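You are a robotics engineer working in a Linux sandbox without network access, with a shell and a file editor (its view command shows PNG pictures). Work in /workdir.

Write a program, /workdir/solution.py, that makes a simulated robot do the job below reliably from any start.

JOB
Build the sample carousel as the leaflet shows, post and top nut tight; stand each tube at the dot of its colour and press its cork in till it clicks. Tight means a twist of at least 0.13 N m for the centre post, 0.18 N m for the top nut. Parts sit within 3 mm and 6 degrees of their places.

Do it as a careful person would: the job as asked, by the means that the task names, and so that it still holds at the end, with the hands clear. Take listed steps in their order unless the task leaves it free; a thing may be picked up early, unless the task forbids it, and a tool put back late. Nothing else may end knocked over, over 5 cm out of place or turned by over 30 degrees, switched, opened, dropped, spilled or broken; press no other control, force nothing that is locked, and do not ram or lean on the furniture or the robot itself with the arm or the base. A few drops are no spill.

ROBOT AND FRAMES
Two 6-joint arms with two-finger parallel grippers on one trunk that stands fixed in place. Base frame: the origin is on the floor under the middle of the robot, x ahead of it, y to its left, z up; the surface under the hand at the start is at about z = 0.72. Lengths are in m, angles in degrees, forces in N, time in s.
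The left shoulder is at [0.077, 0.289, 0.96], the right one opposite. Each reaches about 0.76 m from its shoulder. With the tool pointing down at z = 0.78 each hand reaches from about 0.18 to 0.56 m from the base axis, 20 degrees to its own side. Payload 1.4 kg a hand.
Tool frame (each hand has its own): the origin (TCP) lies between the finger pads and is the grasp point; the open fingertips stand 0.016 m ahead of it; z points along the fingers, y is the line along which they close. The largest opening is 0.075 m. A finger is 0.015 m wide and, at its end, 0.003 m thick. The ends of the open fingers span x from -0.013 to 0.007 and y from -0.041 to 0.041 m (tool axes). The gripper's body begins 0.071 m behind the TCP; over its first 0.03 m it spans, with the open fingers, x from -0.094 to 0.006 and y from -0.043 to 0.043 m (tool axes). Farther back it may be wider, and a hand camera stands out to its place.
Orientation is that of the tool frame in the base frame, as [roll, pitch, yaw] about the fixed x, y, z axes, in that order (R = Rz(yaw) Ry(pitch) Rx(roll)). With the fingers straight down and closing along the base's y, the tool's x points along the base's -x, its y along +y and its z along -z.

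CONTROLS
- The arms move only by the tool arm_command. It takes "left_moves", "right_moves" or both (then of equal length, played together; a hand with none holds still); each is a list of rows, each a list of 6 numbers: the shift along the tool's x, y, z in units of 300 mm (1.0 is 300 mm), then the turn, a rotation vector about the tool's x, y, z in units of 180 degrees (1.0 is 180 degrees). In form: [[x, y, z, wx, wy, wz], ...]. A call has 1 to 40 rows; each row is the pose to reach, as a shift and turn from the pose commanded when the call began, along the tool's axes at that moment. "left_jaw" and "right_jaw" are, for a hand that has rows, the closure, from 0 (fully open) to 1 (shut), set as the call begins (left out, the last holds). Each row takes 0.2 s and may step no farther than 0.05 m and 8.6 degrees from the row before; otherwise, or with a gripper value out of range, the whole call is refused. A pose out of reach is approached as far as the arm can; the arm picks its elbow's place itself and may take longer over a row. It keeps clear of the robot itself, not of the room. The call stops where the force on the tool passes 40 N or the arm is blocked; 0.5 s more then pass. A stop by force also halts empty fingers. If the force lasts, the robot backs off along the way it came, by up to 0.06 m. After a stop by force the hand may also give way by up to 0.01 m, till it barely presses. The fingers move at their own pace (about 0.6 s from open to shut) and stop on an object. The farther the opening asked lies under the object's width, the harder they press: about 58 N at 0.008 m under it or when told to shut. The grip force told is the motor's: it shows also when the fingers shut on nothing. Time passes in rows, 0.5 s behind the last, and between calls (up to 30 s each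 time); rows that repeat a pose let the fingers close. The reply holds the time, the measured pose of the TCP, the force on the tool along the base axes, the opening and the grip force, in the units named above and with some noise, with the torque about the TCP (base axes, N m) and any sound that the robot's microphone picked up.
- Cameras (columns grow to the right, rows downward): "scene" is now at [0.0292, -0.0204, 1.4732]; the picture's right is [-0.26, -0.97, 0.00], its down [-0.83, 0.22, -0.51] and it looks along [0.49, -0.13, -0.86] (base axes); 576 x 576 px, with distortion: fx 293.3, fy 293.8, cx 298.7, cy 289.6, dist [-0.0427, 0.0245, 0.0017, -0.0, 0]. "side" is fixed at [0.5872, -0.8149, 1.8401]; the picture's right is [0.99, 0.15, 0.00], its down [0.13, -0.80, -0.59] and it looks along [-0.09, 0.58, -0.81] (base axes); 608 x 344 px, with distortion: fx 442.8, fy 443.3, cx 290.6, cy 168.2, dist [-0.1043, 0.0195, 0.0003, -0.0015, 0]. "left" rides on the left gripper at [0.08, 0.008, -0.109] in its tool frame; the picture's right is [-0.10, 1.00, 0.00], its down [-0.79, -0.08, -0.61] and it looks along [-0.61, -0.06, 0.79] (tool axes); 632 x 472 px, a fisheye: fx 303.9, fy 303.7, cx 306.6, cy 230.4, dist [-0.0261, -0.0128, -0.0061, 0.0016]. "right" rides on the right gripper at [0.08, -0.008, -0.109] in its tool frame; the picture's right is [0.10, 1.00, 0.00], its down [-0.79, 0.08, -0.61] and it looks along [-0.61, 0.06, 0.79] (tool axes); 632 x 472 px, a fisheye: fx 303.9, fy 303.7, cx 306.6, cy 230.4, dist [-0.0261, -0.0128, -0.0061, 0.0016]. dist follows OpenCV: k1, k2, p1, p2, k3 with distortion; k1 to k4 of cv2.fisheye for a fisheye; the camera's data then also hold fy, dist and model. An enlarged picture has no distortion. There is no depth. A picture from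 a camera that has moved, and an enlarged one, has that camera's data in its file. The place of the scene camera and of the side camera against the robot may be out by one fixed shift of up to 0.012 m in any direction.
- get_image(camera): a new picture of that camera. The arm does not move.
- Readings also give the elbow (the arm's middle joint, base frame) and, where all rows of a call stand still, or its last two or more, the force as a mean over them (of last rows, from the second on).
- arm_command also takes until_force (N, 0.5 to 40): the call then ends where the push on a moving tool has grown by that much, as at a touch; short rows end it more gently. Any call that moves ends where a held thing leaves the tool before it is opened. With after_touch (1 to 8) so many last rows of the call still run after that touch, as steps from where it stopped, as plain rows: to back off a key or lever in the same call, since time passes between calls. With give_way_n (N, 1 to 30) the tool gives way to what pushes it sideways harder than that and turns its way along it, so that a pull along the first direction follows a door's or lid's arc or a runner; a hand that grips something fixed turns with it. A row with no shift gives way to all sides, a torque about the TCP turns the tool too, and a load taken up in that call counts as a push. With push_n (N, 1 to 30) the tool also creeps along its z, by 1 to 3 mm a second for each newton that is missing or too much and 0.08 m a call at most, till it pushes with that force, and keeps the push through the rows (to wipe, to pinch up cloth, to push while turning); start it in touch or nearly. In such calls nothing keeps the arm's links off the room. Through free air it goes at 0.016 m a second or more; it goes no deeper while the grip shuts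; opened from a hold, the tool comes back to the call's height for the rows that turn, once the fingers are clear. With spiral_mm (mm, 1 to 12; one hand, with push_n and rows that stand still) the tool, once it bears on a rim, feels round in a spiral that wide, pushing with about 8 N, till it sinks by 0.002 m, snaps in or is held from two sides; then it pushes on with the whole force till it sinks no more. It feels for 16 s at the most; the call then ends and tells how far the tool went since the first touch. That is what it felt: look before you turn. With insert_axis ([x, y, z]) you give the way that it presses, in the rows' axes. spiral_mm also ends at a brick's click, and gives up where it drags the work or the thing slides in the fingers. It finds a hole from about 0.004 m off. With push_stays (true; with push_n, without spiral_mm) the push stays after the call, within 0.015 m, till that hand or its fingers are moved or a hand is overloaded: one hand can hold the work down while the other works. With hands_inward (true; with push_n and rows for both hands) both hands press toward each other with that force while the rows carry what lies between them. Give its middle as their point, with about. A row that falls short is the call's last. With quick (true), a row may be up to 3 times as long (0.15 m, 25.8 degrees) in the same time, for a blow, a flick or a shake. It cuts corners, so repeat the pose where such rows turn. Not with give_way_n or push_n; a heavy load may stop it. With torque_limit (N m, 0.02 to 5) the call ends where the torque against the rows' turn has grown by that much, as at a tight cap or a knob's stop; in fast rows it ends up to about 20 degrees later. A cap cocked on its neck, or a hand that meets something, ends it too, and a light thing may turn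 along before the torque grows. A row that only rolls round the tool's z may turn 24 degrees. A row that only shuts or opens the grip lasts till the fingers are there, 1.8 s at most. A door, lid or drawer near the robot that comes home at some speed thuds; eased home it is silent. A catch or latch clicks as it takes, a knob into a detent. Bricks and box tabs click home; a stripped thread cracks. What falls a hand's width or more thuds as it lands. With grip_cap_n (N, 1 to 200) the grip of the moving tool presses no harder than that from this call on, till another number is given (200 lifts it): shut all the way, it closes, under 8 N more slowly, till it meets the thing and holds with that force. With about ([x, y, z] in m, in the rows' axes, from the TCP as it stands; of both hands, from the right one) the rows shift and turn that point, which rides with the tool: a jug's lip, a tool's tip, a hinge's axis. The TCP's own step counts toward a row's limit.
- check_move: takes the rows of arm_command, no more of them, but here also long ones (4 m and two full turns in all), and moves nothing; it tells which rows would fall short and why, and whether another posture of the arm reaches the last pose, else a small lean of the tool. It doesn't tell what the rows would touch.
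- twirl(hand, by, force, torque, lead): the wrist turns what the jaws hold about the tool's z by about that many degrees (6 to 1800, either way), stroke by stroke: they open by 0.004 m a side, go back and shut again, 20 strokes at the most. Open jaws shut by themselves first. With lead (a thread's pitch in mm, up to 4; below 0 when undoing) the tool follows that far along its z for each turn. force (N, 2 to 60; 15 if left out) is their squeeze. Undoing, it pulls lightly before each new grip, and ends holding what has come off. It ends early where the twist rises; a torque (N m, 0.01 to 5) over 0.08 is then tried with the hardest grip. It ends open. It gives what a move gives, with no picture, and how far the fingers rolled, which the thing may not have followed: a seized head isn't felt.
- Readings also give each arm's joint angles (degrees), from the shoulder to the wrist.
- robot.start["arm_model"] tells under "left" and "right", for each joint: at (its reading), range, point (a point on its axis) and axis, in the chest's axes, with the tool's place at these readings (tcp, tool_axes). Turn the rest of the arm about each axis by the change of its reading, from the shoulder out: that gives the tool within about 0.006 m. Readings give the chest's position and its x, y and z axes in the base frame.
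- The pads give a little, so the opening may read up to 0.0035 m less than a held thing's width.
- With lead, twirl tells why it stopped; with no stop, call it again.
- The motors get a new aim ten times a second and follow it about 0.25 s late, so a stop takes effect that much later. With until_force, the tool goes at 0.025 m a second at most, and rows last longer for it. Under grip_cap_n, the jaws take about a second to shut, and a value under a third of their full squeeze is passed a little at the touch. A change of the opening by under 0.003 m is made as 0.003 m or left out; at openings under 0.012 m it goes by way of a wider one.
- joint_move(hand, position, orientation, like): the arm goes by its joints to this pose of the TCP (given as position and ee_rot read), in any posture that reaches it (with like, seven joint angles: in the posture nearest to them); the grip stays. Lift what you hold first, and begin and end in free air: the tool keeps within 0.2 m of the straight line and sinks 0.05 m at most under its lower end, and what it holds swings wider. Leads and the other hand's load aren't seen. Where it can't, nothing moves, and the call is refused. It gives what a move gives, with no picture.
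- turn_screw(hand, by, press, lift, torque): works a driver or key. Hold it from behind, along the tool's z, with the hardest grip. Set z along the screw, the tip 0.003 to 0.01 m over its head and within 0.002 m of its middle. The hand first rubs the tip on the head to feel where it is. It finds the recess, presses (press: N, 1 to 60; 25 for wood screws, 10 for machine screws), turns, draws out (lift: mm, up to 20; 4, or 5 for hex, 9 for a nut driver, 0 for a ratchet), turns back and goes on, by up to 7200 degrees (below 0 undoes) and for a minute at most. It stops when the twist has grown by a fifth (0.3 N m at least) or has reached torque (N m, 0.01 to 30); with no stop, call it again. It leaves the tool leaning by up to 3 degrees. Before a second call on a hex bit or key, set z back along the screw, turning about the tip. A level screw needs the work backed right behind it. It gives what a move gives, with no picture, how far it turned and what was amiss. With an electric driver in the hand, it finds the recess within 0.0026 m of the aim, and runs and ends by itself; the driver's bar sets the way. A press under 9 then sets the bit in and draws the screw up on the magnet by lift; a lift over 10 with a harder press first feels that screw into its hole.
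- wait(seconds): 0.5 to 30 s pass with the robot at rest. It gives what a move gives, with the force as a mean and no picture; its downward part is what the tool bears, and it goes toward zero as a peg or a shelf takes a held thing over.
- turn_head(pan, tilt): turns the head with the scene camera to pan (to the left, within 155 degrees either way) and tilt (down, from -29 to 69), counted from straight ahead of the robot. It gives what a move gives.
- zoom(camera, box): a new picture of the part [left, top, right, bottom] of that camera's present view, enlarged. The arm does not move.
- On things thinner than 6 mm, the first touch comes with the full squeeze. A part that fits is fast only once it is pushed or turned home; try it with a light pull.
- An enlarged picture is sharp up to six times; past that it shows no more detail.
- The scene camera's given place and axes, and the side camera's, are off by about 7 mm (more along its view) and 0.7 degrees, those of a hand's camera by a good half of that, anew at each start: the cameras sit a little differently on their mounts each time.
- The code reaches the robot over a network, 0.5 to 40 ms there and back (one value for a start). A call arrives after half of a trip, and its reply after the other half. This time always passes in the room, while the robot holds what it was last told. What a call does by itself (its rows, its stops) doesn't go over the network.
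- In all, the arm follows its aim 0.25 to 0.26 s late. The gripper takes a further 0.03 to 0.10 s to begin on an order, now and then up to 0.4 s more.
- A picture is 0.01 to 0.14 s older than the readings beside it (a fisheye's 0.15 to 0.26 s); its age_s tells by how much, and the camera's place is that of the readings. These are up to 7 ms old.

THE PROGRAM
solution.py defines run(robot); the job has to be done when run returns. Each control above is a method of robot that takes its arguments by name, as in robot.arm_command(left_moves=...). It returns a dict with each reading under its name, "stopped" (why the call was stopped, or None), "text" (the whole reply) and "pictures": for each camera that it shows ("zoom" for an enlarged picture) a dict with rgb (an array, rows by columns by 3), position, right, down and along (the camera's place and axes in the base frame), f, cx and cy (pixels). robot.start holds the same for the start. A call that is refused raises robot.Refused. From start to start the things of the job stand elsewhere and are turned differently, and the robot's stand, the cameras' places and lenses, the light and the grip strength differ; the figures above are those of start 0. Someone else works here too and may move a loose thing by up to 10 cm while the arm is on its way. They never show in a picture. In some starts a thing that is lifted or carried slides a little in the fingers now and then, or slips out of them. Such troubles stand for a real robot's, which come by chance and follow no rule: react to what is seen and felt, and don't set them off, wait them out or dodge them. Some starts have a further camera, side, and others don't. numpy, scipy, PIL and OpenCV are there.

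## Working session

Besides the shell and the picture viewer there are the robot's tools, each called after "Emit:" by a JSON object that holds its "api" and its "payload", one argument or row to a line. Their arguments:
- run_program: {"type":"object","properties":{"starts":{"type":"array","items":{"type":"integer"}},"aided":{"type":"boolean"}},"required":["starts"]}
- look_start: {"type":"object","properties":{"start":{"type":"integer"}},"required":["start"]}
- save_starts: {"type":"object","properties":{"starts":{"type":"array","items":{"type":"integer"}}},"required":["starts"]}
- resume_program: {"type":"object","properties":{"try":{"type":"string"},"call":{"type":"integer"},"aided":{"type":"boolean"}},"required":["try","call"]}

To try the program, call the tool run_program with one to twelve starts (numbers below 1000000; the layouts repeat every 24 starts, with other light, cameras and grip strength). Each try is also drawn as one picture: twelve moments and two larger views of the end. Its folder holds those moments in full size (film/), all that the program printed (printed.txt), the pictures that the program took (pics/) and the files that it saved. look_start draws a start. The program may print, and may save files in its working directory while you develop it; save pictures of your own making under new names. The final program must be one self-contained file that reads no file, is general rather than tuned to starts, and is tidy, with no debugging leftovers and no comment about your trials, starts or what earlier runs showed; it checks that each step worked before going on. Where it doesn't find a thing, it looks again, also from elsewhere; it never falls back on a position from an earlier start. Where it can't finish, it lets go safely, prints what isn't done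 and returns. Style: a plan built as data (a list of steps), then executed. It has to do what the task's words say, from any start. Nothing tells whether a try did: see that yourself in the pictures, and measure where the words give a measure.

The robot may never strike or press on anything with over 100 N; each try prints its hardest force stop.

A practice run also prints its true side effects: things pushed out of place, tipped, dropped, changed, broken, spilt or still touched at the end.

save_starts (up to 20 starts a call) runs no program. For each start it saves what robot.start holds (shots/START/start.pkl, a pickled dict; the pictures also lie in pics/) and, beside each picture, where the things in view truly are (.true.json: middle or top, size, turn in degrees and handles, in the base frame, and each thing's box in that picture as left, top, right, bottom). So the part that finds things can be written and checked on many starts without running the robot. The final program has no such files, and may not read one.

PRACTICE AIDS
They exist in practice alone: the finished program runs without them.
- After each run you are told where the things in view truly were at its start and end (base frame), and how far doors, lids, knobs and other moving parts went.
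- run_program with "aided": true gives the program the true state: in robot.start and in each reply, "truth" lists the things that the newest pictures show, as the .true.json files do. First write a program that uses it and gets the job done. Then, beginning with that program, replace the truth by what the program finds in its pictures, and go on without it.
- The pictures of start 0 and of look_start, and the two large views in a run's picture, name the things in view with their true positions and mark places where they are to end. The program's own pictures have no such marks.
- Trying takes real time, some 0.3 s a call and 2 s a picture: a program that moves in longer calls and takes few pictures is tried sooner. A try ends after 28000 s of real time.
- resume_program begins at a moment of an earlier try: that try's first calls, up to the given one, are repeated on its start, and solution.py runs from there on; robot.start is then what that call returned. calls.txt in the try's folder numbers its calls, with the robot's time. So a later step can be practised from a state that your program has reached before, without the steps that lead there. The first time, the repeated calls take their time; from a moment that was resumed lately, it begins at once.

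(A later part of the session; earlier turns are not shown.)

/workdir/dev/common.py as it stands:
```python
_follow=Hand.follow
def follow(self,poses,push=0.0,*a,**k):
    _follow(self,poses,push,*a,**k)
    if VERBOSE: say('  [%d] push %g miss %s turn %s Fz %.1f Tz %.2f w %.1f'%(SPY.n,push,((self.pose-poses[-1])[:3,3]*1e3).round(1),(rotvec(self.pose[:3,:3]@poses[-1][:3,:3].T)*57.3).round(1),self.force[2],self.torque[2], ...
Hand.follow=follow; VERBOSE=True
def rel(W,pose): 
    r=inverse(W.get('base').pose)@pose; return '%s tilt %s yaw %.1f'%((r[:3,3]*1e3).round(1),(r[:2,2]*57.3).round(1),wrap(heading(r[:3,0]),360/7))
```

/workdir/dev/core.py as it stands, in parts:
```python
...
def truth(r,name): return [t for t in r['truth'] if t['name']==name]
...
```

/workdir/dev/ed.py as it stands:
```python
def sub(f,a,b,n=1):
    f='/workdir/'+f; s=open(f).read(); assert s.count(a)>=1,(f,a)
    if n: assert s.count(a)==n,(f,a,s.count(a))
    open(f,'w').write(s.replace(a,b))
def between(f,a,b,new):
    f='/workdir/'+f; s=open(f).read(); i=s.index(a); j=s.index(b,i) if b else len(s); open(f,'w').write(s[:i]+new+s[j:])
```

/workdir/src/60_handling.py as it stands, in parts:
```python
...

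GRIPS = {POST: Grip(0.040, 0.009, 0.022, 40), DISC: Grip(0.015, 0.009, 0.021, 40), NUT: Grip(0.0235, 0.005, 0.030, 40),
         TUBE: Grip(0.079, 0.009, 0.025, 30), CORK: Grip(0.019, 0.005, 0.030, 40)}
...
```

View /workdir/runs/024_start24/film.png

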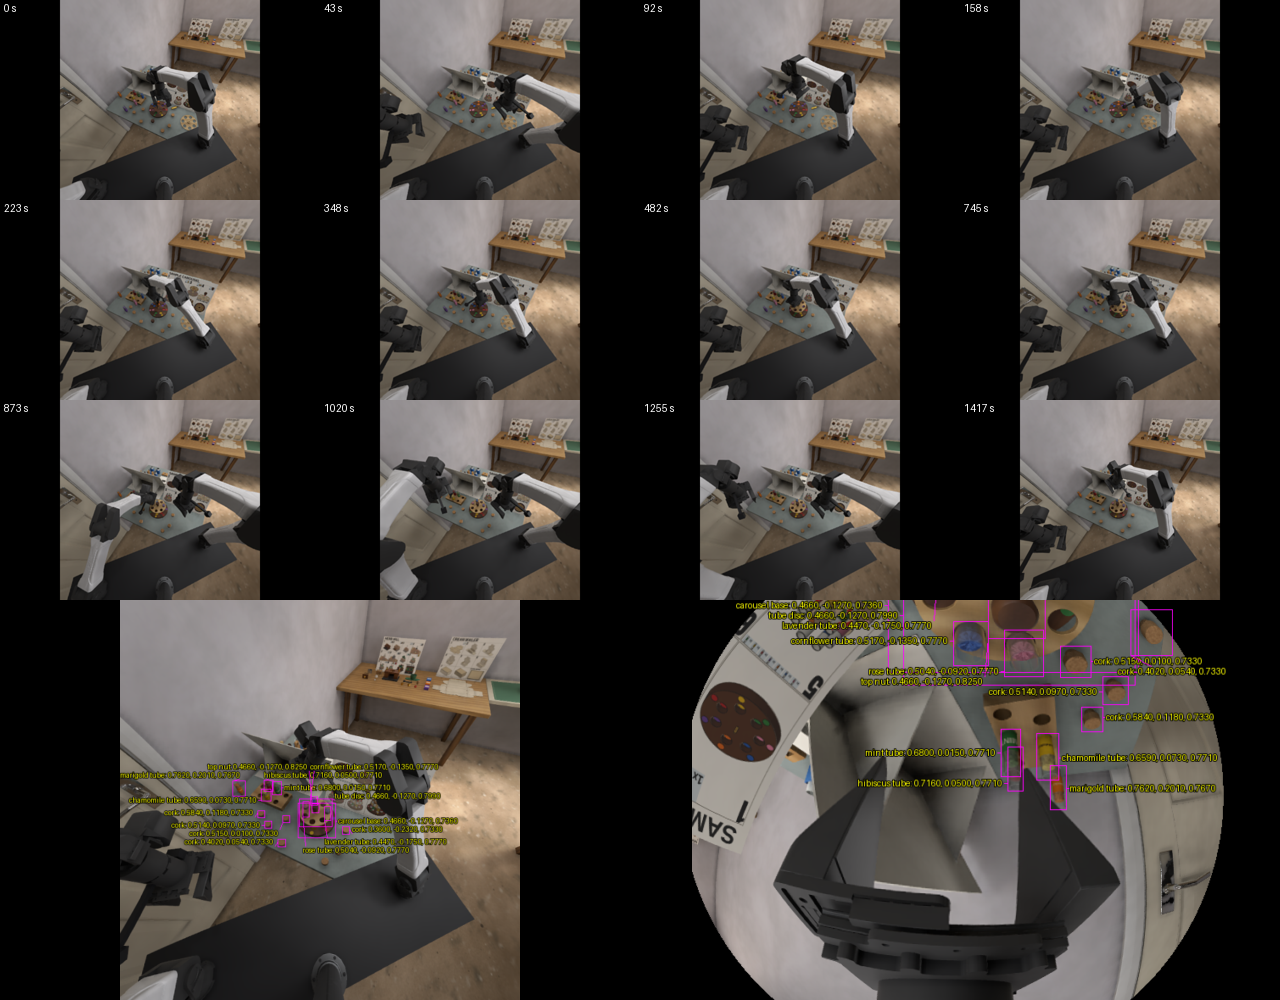

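```bash
cd /workdir; sed -i 's/NUT: Grip(0.0235, 0.005, 0.030, 40)/NUT: Grip(0.0235, 0.005, 0.030, 34)/' src/60_handling.py; python3 build.py dev/harness.py dev/common.py dev/full.py; python3 -c "import solution"
```

```text
(no output)
```

Emit:
{"api": "run_program", "payload": {
  "starts": [48,51,57,25,26,29]
}}

```text
start 48: the program ran to its end; ended at 2076 s after 1401 calls; force stops 0; side effects: sc cork0 is still touched; picture: runs/025_start48/film.png
truly, at the start (base frame, m): carousel base middle [0.472, -0.131, 0.736], turned -135.0 degrees; tube disc middle [0.252, -0.338, 0.729], turned -111.0 degrees; mint tube middle [0.681, 0.015, 0.771], turned -135.0 degrees; chamomile tube middle [0.66, 0.073, 0.771], turned -135.0 degrees; hibiscus tube middle [0.717, 0.05, 0.771], turned -135.0 degrees; lavender tube middle [0.555, 0.161, 0.767], turned 76.0 degrees; marigold tube middle [0.762, 0.201, 0.767], turned -159.0 degrees; cornflower tube middle [0.646, -0.02, 0.771], turned -135.0 degrees; rose tube middle [0.598, 0.063, 0.768], turned 114.0 degrees; centre post middle [0.429, -0.287, 0.731], turned -93.0 degrees; top nut middle [0.368, -0.043, 0.737], turned 107.0 degrees; cork middle [0.584, 0.118, 0.733], turned -125.0 degrees; cork middle [0.514, 0.097, 0.733], turned 130.0 degrees; cork middle [0.515, 0.01, 0.733], turned -151.0 degrees; cork middle [0.402, 0.054, 0.733], turned -63.0 degrees; cork middle [0.36, -0.232, 0.733], turned -50.0 degrees
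truly, at the end (base frame, m): carousel base middle [0.566, 0.065, 0.736], turned 77.0 degrees; tube disc middle [0.566, 0.064, 0.799], turned 179.0 degrees; mint tube middle [0.616, 0.053, 0.777], turned 56.0 degrees; chamomile tube middle [0.606, 0.097, 0.777], turned 102.0 degrees; hibiscus tube middle [0.566, 0.116, 0.779], turned 175.0 degrees; lavender tube middle [0.525, 0.097, 0.777], turned -86.0 degrees; marigold tube middle [0.514, 0.054, 0.777], turned 41.0 degrees; cornflower tube middle [0.543, 0.017, 0.777], turned 78.0 degrees; rose tube middle [0.588, 0.018, 0.777], turned -21.0 degrees; centre post middle [0.566, 0.065, 0.779], turned -122.0 degrees; top nut middle [0.566, 0.065, 0.825], turned -122.0 degrees; cork middle [0.568, 0.116, 0.828], turned -129.0 degrees; cork middle [0.525, 0.097, 0.826], turned -5.0 degrees; cork middle [0.625, 0.151, 0.733], turned 161.0 degrees; cork middle [0.606, 0.097, 0.826], turned 148.0 degrees; cork middle [0.36, -0.232, 0.733], turned -50.0 degrees
trouble with 'stand the orange tube at its dot': the orange tube is not where it should be
trouble with 'stand the orange tube at its dot': the orange tube is not where it should be
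trouble with 'press a cork into the purple tube': the cork is not where it should be
trouble with 'press a cork into the blue tube': the cork is not where it should be
trouble with 'press a cork into the blue tube': the cork is not where it should be
left: crash  the left hand: stopped in row 3 (left hand): the arm was blocked; the commanded pose is now the measured one

start 51: the program ran to its end; ended at 987 s after 618 calls; force stops 1, the hardest at 40 N; side effects: sc tube3 is still touched; picture: runs/025_start51/film.png
truly, at the start (base frame, m): carousel base middle [0.475, 0.0, 0.736], turned -90.0 degrees; tube disc middle [0.445, -0.307, 0.729], turned -85.0 degrees; mint tube middle [0.555, 0.181, 0.767], turned -81.0 degrees; chamomile tube middle [0.405, 0.213, 0.767], turned 2.0 degrees; hibiscus tube middle [0.554, 0.249, 0.767], turned -69.0 degrees; lavender tube middle [0.457, 0.285, 0.771], turned -90.0 degrees; marigold tube middle [0.522, 0.384, 0.767], turned 128.0 degrees; cornflower tube middle [0.525, 0.125, 0.767], turned 72.0 degrees; rose tube middle [0.457, 0.185, 0.771], turned -90.0 degrees; centre post middle [0.5, -0.156, 0.731], turned -128.0 degrees; top nut middle [0.429, -0.168, 0.737], turned 13.0 degrees; cork middle [0.353, 0.269, 0.733], turned -139.0 degrees; cork middle [0.345, 0.181, 0.733], turned -176.0 degrees; cork middle [0.335, 0.124, 0.733], turned -167.0 degrees; cork middle [0.325, 0.053, 0.733], turned 13.0 degrees; cork middle [0.341, -0.047, 0.733], turned 174.0 degrees
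truly, at the end (base frame, m): carousel base middle [0.495, 0.014, 0.736], turned -94.0 degrees; tube disc middle [0.495, 0.013, 0.799], turned -43.0 degrees; mint tube middle [0.555, 0.181, 0.767], turned -81.0 degrees; chamomile tube middle [0.46, -0.024, 0.777], turned -22.0 degrees; hibiscus tube middle [0.554, 0.249, 0.767], turned -69.0 degrees; lavender tube middle [0.537, -0.011, 0.881], turned -119.0 degrees; marigold tube middle [0.522, 0.384, 0.767], turned 128.0 degrees; cornflower tube middle [0.525, 0.125, 0.767], turned 72.0 degrees; rose tube middle [0.457, 0.185, 0.771], turned -90.0 degrees; centre post middle [0.495, 0.014, 0.779], turned -87.0 degrees; top nut middle [0.495, 0.014, 0.825], turned -15.0 degrees; cork middle [0.353, 0.269, 0.733], turned -139.0 degrees; cork middle [0.345, 0.181, 0.733], turned -176.0 degrees; cork middle [0.335, 0.124, 0.733], turned -167.0 degrees; cork middle [0.325, 0.053, 0.733], turned 13.0 degrees; cork middle [0.341, -0.047, 0.733], turned 174.0 degrees
ol passed its limit at 40 N (the readings are from after the stop); the commanded pose is now the measured one
trouble with 'stand the purple tube at its dot': the purple tube is not where it should be
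trouble with 'stand the purple tube at its dot': no free way for the left hand
trouble with 'stand the pink tube at its dot': no free way for the left hand
trouble with 'stand the pink tube at its dot': no free way for the left hand
left: crash 
    raise Trouble(f"no free way for the {hand.side} hand")
<run_path>.Trouble: no free way for the left hand

start 57: the program ran to its end; ended at 1622 s after 1050 calls; force stops 0; side effects: none; picture: runs/025_start57/film.png
truly, at the start (base frame, m): carousel base middle [0.375, 0.15, 0.736], turned -90.0 degrees; tube disc middle [0.372, -0.122, 0.729], turned -94.0 degrees; mint tube middle [0.413, 0.36, 0.771], turned -90.0 degrees; chamomile tube middle [0.357, 0.385, 0.771], turned -90.0 degrees; hibiscus tube middle [0.413, 0.41, 0.771], turned -90.0 degrees; lavender tube middle [0.347, 0.513, 0.767], turned -82.0 degrees; marigold tube middle [0.288, 0.583, 0.767], turned -95.0 degrees; cornflower tube middle [0.413, 0.31, 0.771], turned -90.0 degrees; rose tube middle [0.357, 0.335, 0.771], turned -90.0 degrees; centre post middle [0.436, 0.011, 0.731], turned -139.0 degrees; top nut middle [0.336, 0.023, 0.737], turned -91.0 degrees; cork middle [0.286, 0.323, 0.733], turned 76.0 degrees; cork middle [0.297, 0.27, 0.733], turned 8.0 degrees; cork middle [0.209, 0.289, 0.733], turned -24.0 degrees; cork middle [0.241, 0.228, 0.733], turned -94.0 degrees; cork middle [0.248, 0.137, 0.733], turned -113.0 degrees
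truly, at the end (base frame, m): carousel base middle [0.368, 0.156, 0.736], turned -129.0 degrees; tube disc middle [0.368, 0.157, 0.799], turned -77.0 degrees; mint tube middle [0.328, 0.189, 0.777], turned -119.0 degrees; chamomile tube middle [0.317, 0.145, 0.777], turned -108.0 degrees; hibiscus tube middle [0.345, 0.11, 0.777], turned -133.0 degrees; lavender tube middle [0.391, 0.11, 0.777], turned -153.0 degrees; marigold tube middle [0.418, 0.145, 0.777], turned -176.0 degrees; cornflower tube middle [0.408, 0.189, 0.777], turned -135.0 degrees; rose tube middle [0.368, 0.209, 0.777], turned -100.0 degrees; centre post middle [0.368, 0.156, 0.779], turned -30.0 degrees; top nut middle [0.368, 0.156, 0.825], turned -136.0 degrees; cork middle [0.328, 0.189, 0.826], turned 44.0 degrees; cork middle [0.345, 0.11, 0.826], turned -72.0 degrees; cork middle [0.408, 0.189, 0.826], turned 40.0 degrees; cork middle [0.418, 0.145, 0.826], turned -88.0 degrees; cork middle [0.368, 0.209, 0.826], turned 0.0 degrees
 3 (left hand): the arm was blocked (forearm on something outside); the commanded pose is now the measured one
 3 (left hand): the arm was blocked (forearm on something outside); the commanded pose is now the measured one
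trouble with 'press a cork into the orange tube': the carousel is not where it was
left: 0

start 25: the program ran to its end; ended at 1828 s after 1245 calls; force stops 24, the hardest at 51 N; side effects: sc cork6 is still touched; picture: runs/025_start25/film.png
truly, at the start (base frame, m): carousel base middle [0.494, 0.028, 0.736], turned -46.0 degrees; tube disc middle [0.28, -0.166, 0.729], turned -117.0 degrees; mint tube middle [0.653, 0.139, 0.771], turned -135.0 degrees; chamomile tube middle [0.585, 0.276, 0.767], turned -91.0 degrees; hibiscus tube middle [0.735, 0.159, 0.767], turned -42.0 degrees; lavender tube middle [0.645, 0.263, 0.767], turned -138.0 degrees; marigold tube middle [0.796, 0.283, 0.767], turned 121.0 degrees; cornflower tube middle [0.617, 0.104, 0.771], turned -135.0 degrees; rose tube middle [0.533, 0.22, 0.767], turned -14.0 degrees; centre post middle [0.385, 0.111, 0.731], turned -112.0 degrees; top nut middle [0.393, -0.077, 0.737], turned 129.0 degrees; cork middle [0.529, 0.315, 0.733], turned -37.0 degrees; cork middle [0.459, 0.233, 0.733], turned -97.0 degrees; cork middle [0.423, 0.185, 0.733], turned -139.0 degrees; cork middle [0.344, 0.164, 0.733], turned -101.0 degrees; cork middle [0.311, 0.061, 0.733], turned -125.0 degrees
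truly, at the end (base frame, m): carousel base middle [0.339, -0.074, 0.736], turned -102.0 degrees; tube disc middle [0.339, -0.074, 0.799], turned 159.0 degrees; mint tube middle [0.287, -0.064, 0.778], turned 144.0 degrees; chamomile tube middle [0.301, -0.109, 0.785], turned -91.0 degrees; hibiscus tube middle [0.341, -0.125, 0.778], turned -167.0 degrees; lavender tube middle [0.381, -0.104, 0.778], turned 161.0 degrees; marigold tube middle [0.389, -0.06, 0.778], turned 12.0 degrees; cornflower tube middle [0.359, -0.026, 0.778], turned 162.0 degrees; rose tube middle [0.314, -0.028, 0.778], turned -92.0 degrees; centre post middle [0.339, -0.074, 0.779], turned 28.0 degrees; top nut middle [0.339, -0.074, 0.825], turned 59.0 degrees; cork middle [0.313, -0.028, 0.826], turned -116.0 degrees; cork middle [0.459, 0.233, 0.733], turned -97.0 degrees; cork middle [0.423, 0.185, 0.733], turned -139.0 degrees; cork middle [0.344, 0.164, 0.733], turned -101.0 degrees; cork middle [0.311, 0.061, 0.733], turned -125.0 degrees
trouble with 'stand the yellow tube at its dot': the yellow tube is not where it should be
trouble with 'stand the green tube at its dot': the green tube is not where it should be
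trouble with 'stand the red tube at its dot': the red tube is not where it should be
trouble with 'stand the orange tube at its dot': the orange tube is not where it should be
the right hand: stopped in row 6 (right hand): the arm was blocked; the commanded pose is now the measured one
left: crash l passed its limit at 51 N (the readings are from after the stop); the commanded pose is now the measured one

start 26: the program ran to its end; ended at 485 s after 312 calls; force stops 0; side effects: none; picture: runs/025_start26/film.png
truly, at the start (base frame, m): carousel base middle [0.525, -0.05, 0.736], turned -90.0 degrees; tube disc middle [0.514, -0.352, 0.729], turned -100.0 degrees; mint tube middle [0.578, 0.139, 0.771], turned -88.0 degrees; chamomile tube middle [0.452, 0.197, 0.767], turned -138.0 degrees; hibiscus tube middle [0.576, 0.189, 0.771], turned -88.0 degrees; lavender tube middle [0.442, 0.308, 0.767], turned -22.0 degrees; marigold tube middle [0.538, 0.355, 0.767], turned -162.0 degrees; cornflower tube middle [0.579, 0.089, 0.771], turned -88.0 degrees; rose tube middle [0.431, 0.108, 0.767], turned 122.0 degrees; centre post middle [0.455, -0.204, 0.731], turned 148.0 degrees; top nut middle [0.546, -0.211, 0.737], turned 136.0 degrees; cork middle [0.399, 0.237, 0.733], turned 71.0 degrees; cork middle [0.379, 0.117, 0.733], turned 90.0 degrees; cork middle [0.357, 0.034, 0.733], turned -22.0 degrees; cork middle [0.398, -0.035, 0.733], turned -74.0 degrees; cork middle [0.38, -0.093, 0.733], turned 92.0 degrees
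truly, at the end (base frame, m): carousel base middle [0.525, -0.05, 0.736], turned -90.0 degrees; tube disc middle [0.514, -0.352, 0.729], turned -100.0 degrees; mint tube middle [0.578, 0.139, 0.771], turned -88.0 degrees; chamomile tube middle [0.452, 0.197, 0.767], turned -138.0 degrees; hibiscus tube middle [0.576, 0.189, 0.771], turned -88.0 degrees; lavender tube middle [0.442, 0.308, 0.767], turned -22.0 degrees; marigold tube middle [0.538, 0.355, 0.767], turned -162.0 degrees; cornflower tube middle [0.579, 0.089, 0.771], turned -88.0 degrees; rose tube middle [0.428, 0.085, 0.733], turned -22.0 degrees; centre post middle [0.408, 0.12, 0.731], turned 150.0 degrees; top nut middle [0.546, -0.211, 0.737], turned 136.0 degrees; cork middle [0.399, 0.237, 0.733], turned 71.0 degrees; cork middle [0.37, 0.119, 0.733], turned 96.0 degrees; cork middle [0.357, 0.034, 0.733], turned -22.0 degrees; cork middle [0.398, -0.035, 0.733], turned -74.0 degrees; cork middle [0.38, -0.093, 0.733], turned 92.0 degrees
trouble with 'stand the post on the base's stud': the post is not where it was
trouble with 'stand the post on the base's stud': no grip takes the post toward its place
trouble with 'stand the post on the base's stud': no grip takes the post toward its place
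trouble with 'stand the post on the base's stud': no grip takes the post toward its place
trouble with 'stand the post on the base's stud': no grip takes the post toward its place
left: 19

start 29: the program ran to its end; ended at 637 s after 423 calls; force stops 0; side effects: none; picture: runs/025_start29/film.png
truly, at the start (base frame, m): carousel base middle [0.442, -0.159, 0.736], turned -135.0 degrees; tube disc middle [0.232, -0.363, 0.729], turned -140.0 degrees; mint tube middle [0.608, -0.014, 0.771], turned -143.0 degrees; chamomile tube middle [0.508, 0.063, 0.767], turned -178.0 degrees; hibiscus tube middle [0.648, 0.017, 0.771], turned -143.0 degrees; lavender tube middle [0.533, 0.142, 0.767], turned 51.0 degrees; marigold tube middle [0.688, 0.047, 0.771], turned -143.0 degrees; cornflower tube middle [0.62, -0.091, 0.767], turned -133.0 degrees; rose tube middle [0.554, 0.016, 0.771], turned -143.0 degrees; centre post middle [0.359, -0.292, 0.731], turned -130.0 degrees; top nut middle [0.32, -0.253, 0.737], turned -69.0 degrees; cork middle [0.412, 0.076, 0.733], turned -51.0 degrees; cork middle [0.395, -0.014, 0.733], turned -74.0 degrees; cork middle [0.334, 0.003, 0.733], turned -37.0 degrees; cork middle [0.354, -0.049, 0.733], turned -125.0 degrees; cork middle [0.299, -0.077, 0.733], turned -162.0 degrees
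truly, at the end (base frame, m): carousel base middle [0.439, -0.157, 0.736], turned -146.0 degrees; tube disc middle [0.232, -0.363, 0.729], turned -140.0 degrees; mint tube middle [0.608, -0.014, 0.771], turned -143.0 degrees; chamomile tube middle [0.508, 0.063, 0.767], turned -178.0 degrees; hibiscus tube middle [0.648, 0.017, 0.771], turned -143.0 degrees; lavender tube middle [0.533, 0.142, 0.767], turned 51.0 degrees; marigold tube middle [0.688, 0.047, 0.771], turned -143.0 degrees; cornflower tube middle [0.62, -0.091, 0.767], turned -133.0 degrees; rose tube middle [0.554, 0.016, 0.771], turned -143.0 degrees; centre post middle [0.439, -0.157, 0.779], turned -117.0 degrees; top nut middle [0.32, -0.253, 0.737], turned -69.0 degrees; cork middle [0.412, 0.076, 0.733], turned -51.0 degrees; cork middle [0.395, -0.014, 0.733], turned -74.0 degrees; cork middle [0.334, 0.003, 0.733], turned -37.0 degrees; cork middle [0.354, -0.049, 0.733], turned -125.0 degrees; cork middle [0.299, -0.077, 0.733], turned -162.0 degrees
trouble with 'slide the disc onto the post': no grip takes the disc toward its place
trouble with 'slide the disc onto the post': the right hand does not get where it should
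trouble with 'slide the disc onto the post': the right hand does not get where it should
trouble with 'slide the disc onto the post': the right hand does not get where it should
trouble with 'slide the disc onto the post': the right hand does not get where it should
left: 17
```

```bash
cd /workdir; cat > dev/show.sh <<'E'
#!/bin/bash
# show.sh run from to : log lines between two call numbers
awk -v a=$2 -v b=$3 '{ if (match($0,/\[[0-9]+/)) n=substr($0,RSTART+1,RLENGTH-1)+0; if ($0 ~ /^==/ || $0 ~ /^  found/) n=last; last=n; if (n>=a && n<=b) print }' /workdir/runs/$1/dev.log | grep -v "  cal " | cut -c1-${4:-150}
E
chmod +x dev/show.sh; for s in 48 51 25 57; do echo "--- $s"; grep -h "^>>.*trouble\|!!" runs/025_start$s/dev.log | grep -v snap | cut -c1-150 | head -7; done
```

```text
--- 48
>> [771] trouble with 'stand the orange tube at its dot': the orange tube is not where it should be
>> [840] trouble with 'stand the orange tube at its dot': the orange tube is not where it should be
>> [941] trouble with 'press a cork into the purple tube': the cork is not where it should be
>> [1090] trouble with 'press a cork into the blue tube': the cork is not where it should be
>> [1157] trouble with 'press a cork into the blue tube': the cork is not where it should be
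>> [1334] trouble with 'press a cork into the red tube': the left hand: stopped in row 5 (left hand): the arm was blocked; the commanded pose is now t
  [1341 arm_command] !! {'stopped': 'stopped in row 3 (left hand): the arm was blocked; the commanded pose is now the measured one', 'stopped in row 3
--- 51
  [291 wait] !! {'stopped': 'stopped (right hand): the force on the tool passed its limit at 40 N (the readings are from after the stop); the commande
>> [291] trouble with 'tighten the top nut': the right hand: stopped (right hand): the force on the tool passed its limit at 40 N (the readings are fr
>> [578] trouble with 'stand the purple tube at its dot': the purple tube is not where it should be
>> [580] trouble with 'stand the purple tube at its dot': no free way for the left hand
>> [582] trouble with 'stand the pink tube at its dot': no free way for the left hand
>> [584] trouble with 'stand the pink tube at its dot': no free way for the left hand
>> [586] trouble with 'stand the orange tube at its dot': no free way for the left hand
--- 25
>> [534] trouble with 'stand the yellow tube at its dot': the yellow tube is not where it should be
>> [688] trouble with 'stand the green tube at its dot': the green tube is not where it should be
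>> [804] trouble with 'stand the red tube at its dot': the red tube is not where it should be
>> [928] trouble with 'stand the orange tube at its dot': the orange tube is not where it should be
>> [1082] trouble with 'press a cork into the yellow tube': the right hand: stopped in row 6 (right hand): the arm was blocked; the commanded pose is 
  [1090 arm_command] !! {'stopped': 'stopped in row 3 (right hand): the force on the tool passed its limit at 43 N (the readings are from after the st
>> [1090] trouble with 'press a cork into the yellow tube': the right hand: stopped in row 3 (right hand): the force on the tool passed its limit at 4
--- 57
  [507 arm_command] !! {'stopped': 'stopped in row 3 (left hand): the arm was blocked (forearm on something outside); the commanded pose is now the me
>> [507] trouble with 'stand the blue tube at its dot': the left hand: stopped in row 3 (left hand): the arm was blocked (forearm on something outside
  [555 arm_command] !! {'stopped': 'stopped in row 3 (left hand): the arm was blocked (forearm on something outside); the commanded pose is now the me
>> [555] trouble with 'stand the blue tube at its dot': the left hand: stopped in row 3 (left hand): the arm was blocked (forearm on something outside
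  [934 arm_command] !! {'left hand out of reach, approached as far as the arm can': 'row 2 (row 2: the arm would meet the other arm; short by 0.004 m 
>> [939] trouble with 'press a cork into the orange tube': the carousel is not where it was
  [1016 arm_command] !! {'left hand out of reach, approached as far as the arm can': "row 7 (row 7: the arm would meet the robot's body; short by 0.00
```

```bash
cd /workdir; dev/show.sh 025_start48 750 780; echo; dev/show.sh 025_start51 284 292;  dev/show.sh 025_start51 562 580;  echo; dev/show.sh 025_start25 520 536
```

```text
  [750] moved left to [220 260 980] off 3.2 mm 0.5 deg F [-0. -1. -0.] w 36.2 cpu 0.0
  [752] moved right to [334 -34 854] off 6.0 mm 0.3 deg F [-0. -1.  0.] w 36.2 cpu 0.0
  [753] fit TUBE_recog 0.62 at [335.  -24.3 721.6] moved [-6.1  5.7  1.6  0.3  0.2  0. ]
  [754] push 0 miss [3.8 1.6 0.4] turn [ 0.1 -0.1  0.1] Fz 0.4 Tz -0.04 w 36.2
  [755] push 0 miss [ 0.4  0.1 -0.3] turn [ 0.1 -0.   0.3] Fz -0.9 Tz 0.00 w 36.2
  [756] closed w 24.2 g 29
  [757] push 0 miss [-1.6 -1.3 -4.1] turn [-0.3  0.4 -0. ] Fz -2.4 Tz -0.01 w 24.2
  [759] fit TUBE_load 0.68 at [332.1 -25.9 758.3] moved [ 0.2  0.4  1.1  0.7 -0.6 -0. ]
  [761] moved right to [ 484 -191  906] off 5.7 mm 0.2 deg F [1. 0. 0.] w 24.0 cpu 0.1
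  [762] fit TUBE_load 0.69 at [ 487.5 -186.7  825.4] moved [-0.  -0.1  0.  -0.1 -0.   0. ]
  [763] fit STACK_carou 0.76 at [ 457.1 -148.2  719.8] moved [-1.9 -0.2 -0.6 -0.  -0.2 -0.2]
  [764] push 0 miss [-1.1  0.1 -3.2] turn [-0.2 -0.  -0.1] Fz 0.2 Tz -0.02 w 24.0
 [764] work_in catch 0.0666 az -65
  [765] push 0 miss [ 0.4 -0.7  3.4] turn [-0.1 -0.3 -0.1] Fz -0.3 Tz -0.01 w 24.0
  [766] push 2 miss [-0.2  1.3  0.9] turn [0.4 0.1 0.2] Fz 0.7 Tz -0.01 w 24.0
 [766] work_in catch 0.0100 az -65
  [767] push 0 miss [0.8 0.2 5.4] turn [ 0.3 -0.2  0.1] Fz 0.4 Tz 0.00 w 24.0
  [768] push 2 miss [-0.7  1.4 -0.4] turn [ 0.4 -0.2  0.2] Fz 1.7 Tz 0.01 w 24.0
  [769] push 3 miss [-0.1 -0.   0.2] turn [0.2 0.2 0. ] Fz 1.2 Tz -0.03 w 24.0
  [771] fit STACK_carou 0.76 at [ 455.9 -147.1  719.8] moved [ 1.2  1.  -0.1 -0.2  0.2 -0.1]
  [771] fit TUBE_on_ca 0.20 at [ 485.4 -190.5  730. ] moved [ 0.2 -0.1 -0.3  0.3 -0.1  0. ]
== trouble: call 771, t 1192, real 1710, cpu 76
>> [771] trouble with 'stand the orange tube at its dot': the orange tube is not where it should be
 [771] free_hand left 0.0362
 [772] free_hand right 0.0240
  [774] push 0 miss [ -5.5  -1.6 -12. ] turn [-0.5  1.9  0.1] Fz -1.9 Tz 0.03 w 24.0
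 [774] put_down at [321 -67 720] axis [0. 0. 1.] az 40
  [776] moved right to [319 -69 835] off 6.7 mm 0.5 deg F [0. 0. 0.] w 24.0 cpu 0.1
  [777] fit TUBE_load 0.69 at [323.2 -66.3 756.2] moved [-0.   0.2 -0.   0.2  0.  -0. ]
  [778] push 0 miss [ 0.6 -0.4 -1. ] turn [0.1 0.1 0.3] Fz 0.1 Tz -0.03 w 24.0
  [779] push 4.5 miss [-3.3 -3.3  1.8] turn [-0.5  0.4 -0.1] Fz 6.7 Tz 0.01 w 24.0
  [780] push 1 miss [-2.8 -2.2  0.4] turn [-0.5  0.4 -0.3] Fz 1.3 Tz 0.03 w 24.0
 [780] let_go 

  [285] push 0 miss [-0.2 -0.1  2.8] turn [ 0.4 -0.4  0. ] Fz -1.6 Tz -0.01 w 40.6
  [287] fit STACK_carou 0.75 at [482.9  -9.3 720. ] moved [-1.5 -0.4  1.3  0.1 -0.1 -0.2]
  [287] fit NUT_on_ca 0.58 at [482.7  -9.2 813.8] moved [ 0.  -0.2 -0.   0.  -0.3  0. ]
>> [287] done: set the top nut on the post
== tight the top nut: call 287, t 434, real 641, cpu 38
  [291 wait] !! {'stopped': 'stopped (right hand): the force on the tool passed its limit at 40 N (the readings are from after the stop); the commande
== trouble: call 291, t 441, real 647, cpu 39
>> [291] trouble with 'tighten the top nut': the right hand: stopped (right hand): the force on the tool passed its limit at 40 N (the readings are fr
 [291] free_hand left 0.0749
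 [292] free_hand right 0.0406
  [562] push 0 miss [-0.3  0.  -0.8] turn [ 0.1  0.4 -0.1] Fz 0.5 Tz 0.00 w 35.9
  [563] closed w 24.2 g 26
  [564] push 0 miss [-0.1  0.4 -2.5] turn [0.  0.4 0.1] Fz -1.4 Tz 0.02 w 24.2
  [566] fit TUBE_load 0.66 at [457.8 274.4 770.2] moved [ 1.1 -0.9  0.  -0.7 -0.8 -0. ]
  [568] moved left to [530 -24 907] off 2.3 mm 0.3 deg F [ 2. -1.  1.] w 24.2 cpu 0.1
  [569] fit TUBE_load 0.58 at [534.2 -25.4 822.7] moved [ 0.2  0.2 -0.2  0.1 -0.1  0. ]
  [570] fit STACK_carou 0.79 at [489.8  -0.6 719.4] moved [ 0.3  1.6 -0.9  0.1 -0.1 -0.4]
  [571] push 0 miss [ 0.5 -0.1  5.7] turn [-0.  -0.7  0.1] Fz 1.0 Tz -0.05 w 24.2
 [571] work_in catch 0.0666 az 510
  [572] push 0 miss [-1.8  0.3 -3.7] turn [ 0.1  0.3 -0.2] Fz -1.5 Tz -0.05 w 24.2
  [573] push 2 miss [-0.2 -0.4 -8.8] turn [ 0.3  0.7 -0.3] Fz 0.9 Tz -0.03 w 24.2
 [573] work_in catch 0.0100 az 510
  [574] push 0 miss [-0.9 -0.8 -4.7] turn [-0.1  0.4 -0.4] Fz 0.3 Tz 0.03 w 24.2
  [575] push 2 miss [-0.9 -0.8 -3.9] turn [ 0.3  0.2 -0.1] Fz 1.8 Tz 0.01 w 24.2
  [576] push 3 miss [-1.3 -0.9 -0.9] turn [ 0.1  0.1 -0.3] Fz 4.3 Tz 0.03 w 24.2
  [578] fit STACK_carou 0.71 at [488.3   0.4 717.9] moved [ 1.7 -0.9 -1.6  0.1 -0.3  0.1]
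  [578] fit TUBE_on_ca 0.00 at [532.5 -28.5 724.2] moved [ 0. -0. -4.  0.  0.  0.]
== trouble: call 578, t 932, real 1326, cpu 57
>> [578] trouble with 'stand the purple tube at its dot': the purple tube is not where it should be
 [578] free_hand left 0.0242
  [580] push 0 miss [ -0.4   1.1 -18.7] turn [ 0.9  1.4 -0. ] Fz -1.4 Tz -0.05 w 24.2
 [580] put_down at [ 457 -260  720] axis [0. 0. 1.] az -180
>> [580] trouble with 'stand the purple tube at its dot': no free way for the left hand
 [580] free_hand left 0.0242

  [520] push 0 miss [-1.  -0.3 -7.3] turn [0.1 0.6 0.1] Fz -0.9 Tz 0.01 w 24.1
  [522] fit TUBE_load 0.73 at [585.  269.5 749.9] moved [ 0.2 -0.4 -0.7 -0.3  0.1 -0. ]
  [524] moved left to [488 -23 907] off 6.9 mm 0.8 deg F [ 0. -0.  0.] w 24.1 cpu 0.1
  [525] fit TUBE_load 0.70 at [492.  -27.  828.3] moved [-0.1  0.2  0.   0.1  0.   0. ]
  [526] fit STACK_carou 0.89 at [490.3  23.6 720.3] moved [-1.   1.2 -0.1  0.2 -0.5  0.1]
  [527] push 0 miss [ 0.3 -0.5 -1. ] turn [-0.2  0.  -0.1] Fz 0.5 Tz 0.02 w 24.1
 [527] work_in catch 0.0666 az 438
  [528] push 0 miss [-0.2 -0.4 -0.8] turn [ 0.2  0.1 -0.2] Fz -0.6 Tz -0.01 w 24.1
  [529] push 2 miss [-0.2 -0.  -6.1] turn [0.3 0.3 0. ] Fz -0.9 Tz -0.03 w 24.1
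 [529] work_in catch 0.0100 az 438
  [530] push 0 miss [-0.6 -2.   1.6] turn [ 0.   0.  -0.1] Fz 0.8 Tz -0.06 w 24.1
  [531] push 2 miss [-1.9 -1.4 -4.7] turn [ 0.3  0.  -0. ] Fz 0.7 Tz -0.03 w 24.1
  [532] push 3 miss [-0.8 -0.4 -1.7] turn [0.4 0.2 0. ] Fz 4.5 Tz 0.02 w 24.1
  [534] fit STACK_carou 0.69 at [488.7  24.4 718.6] moved [ 0.7 -1.6 -1.6 -0.1 -0.3 -0.1]
  [534] fit TUBE_on_ca 0.11 at [491.9 -27.5 729. ] moved [-0.3  0.8  0.3 -0.3 -0.2  0. ]
== trouble: call 534, t 868, real 1288, cpu 45
>> [534] trouble with 'stand the yellow tube at its dot': the yellow tube is not where it should be
 [534] free_hand left 0.0241
  [536] push 0 miss [ -7.2   5.5 -21.9] turn [1.8 2.5 0.1] Fz -0.5 Tz 0.02 w 24.1
 [536] put_down at [357 -82 720] axis [0. 0. 1.] az -50
```

```bash
cd /workdir; ls; wc -l src/*.py
```

```text
build.py
dev
kin0.py
mont.py
pics
runs
shots
solution.py
src
start0
summ.py
v
   11 src/00_head.py
  124 src/10_geometry.py
   99 src/15_view.py
  221 src/20_arm.py
  246 src/25_shapes.py
  132 src/30_calibration.py
  226 src/40_world.py
  184 src/45_survey.py
  189 src/50_looking.py
  255 src/60_handling.py
  184 src/70_assembly.py
   99 src/80_plan.py
 1970 total
```

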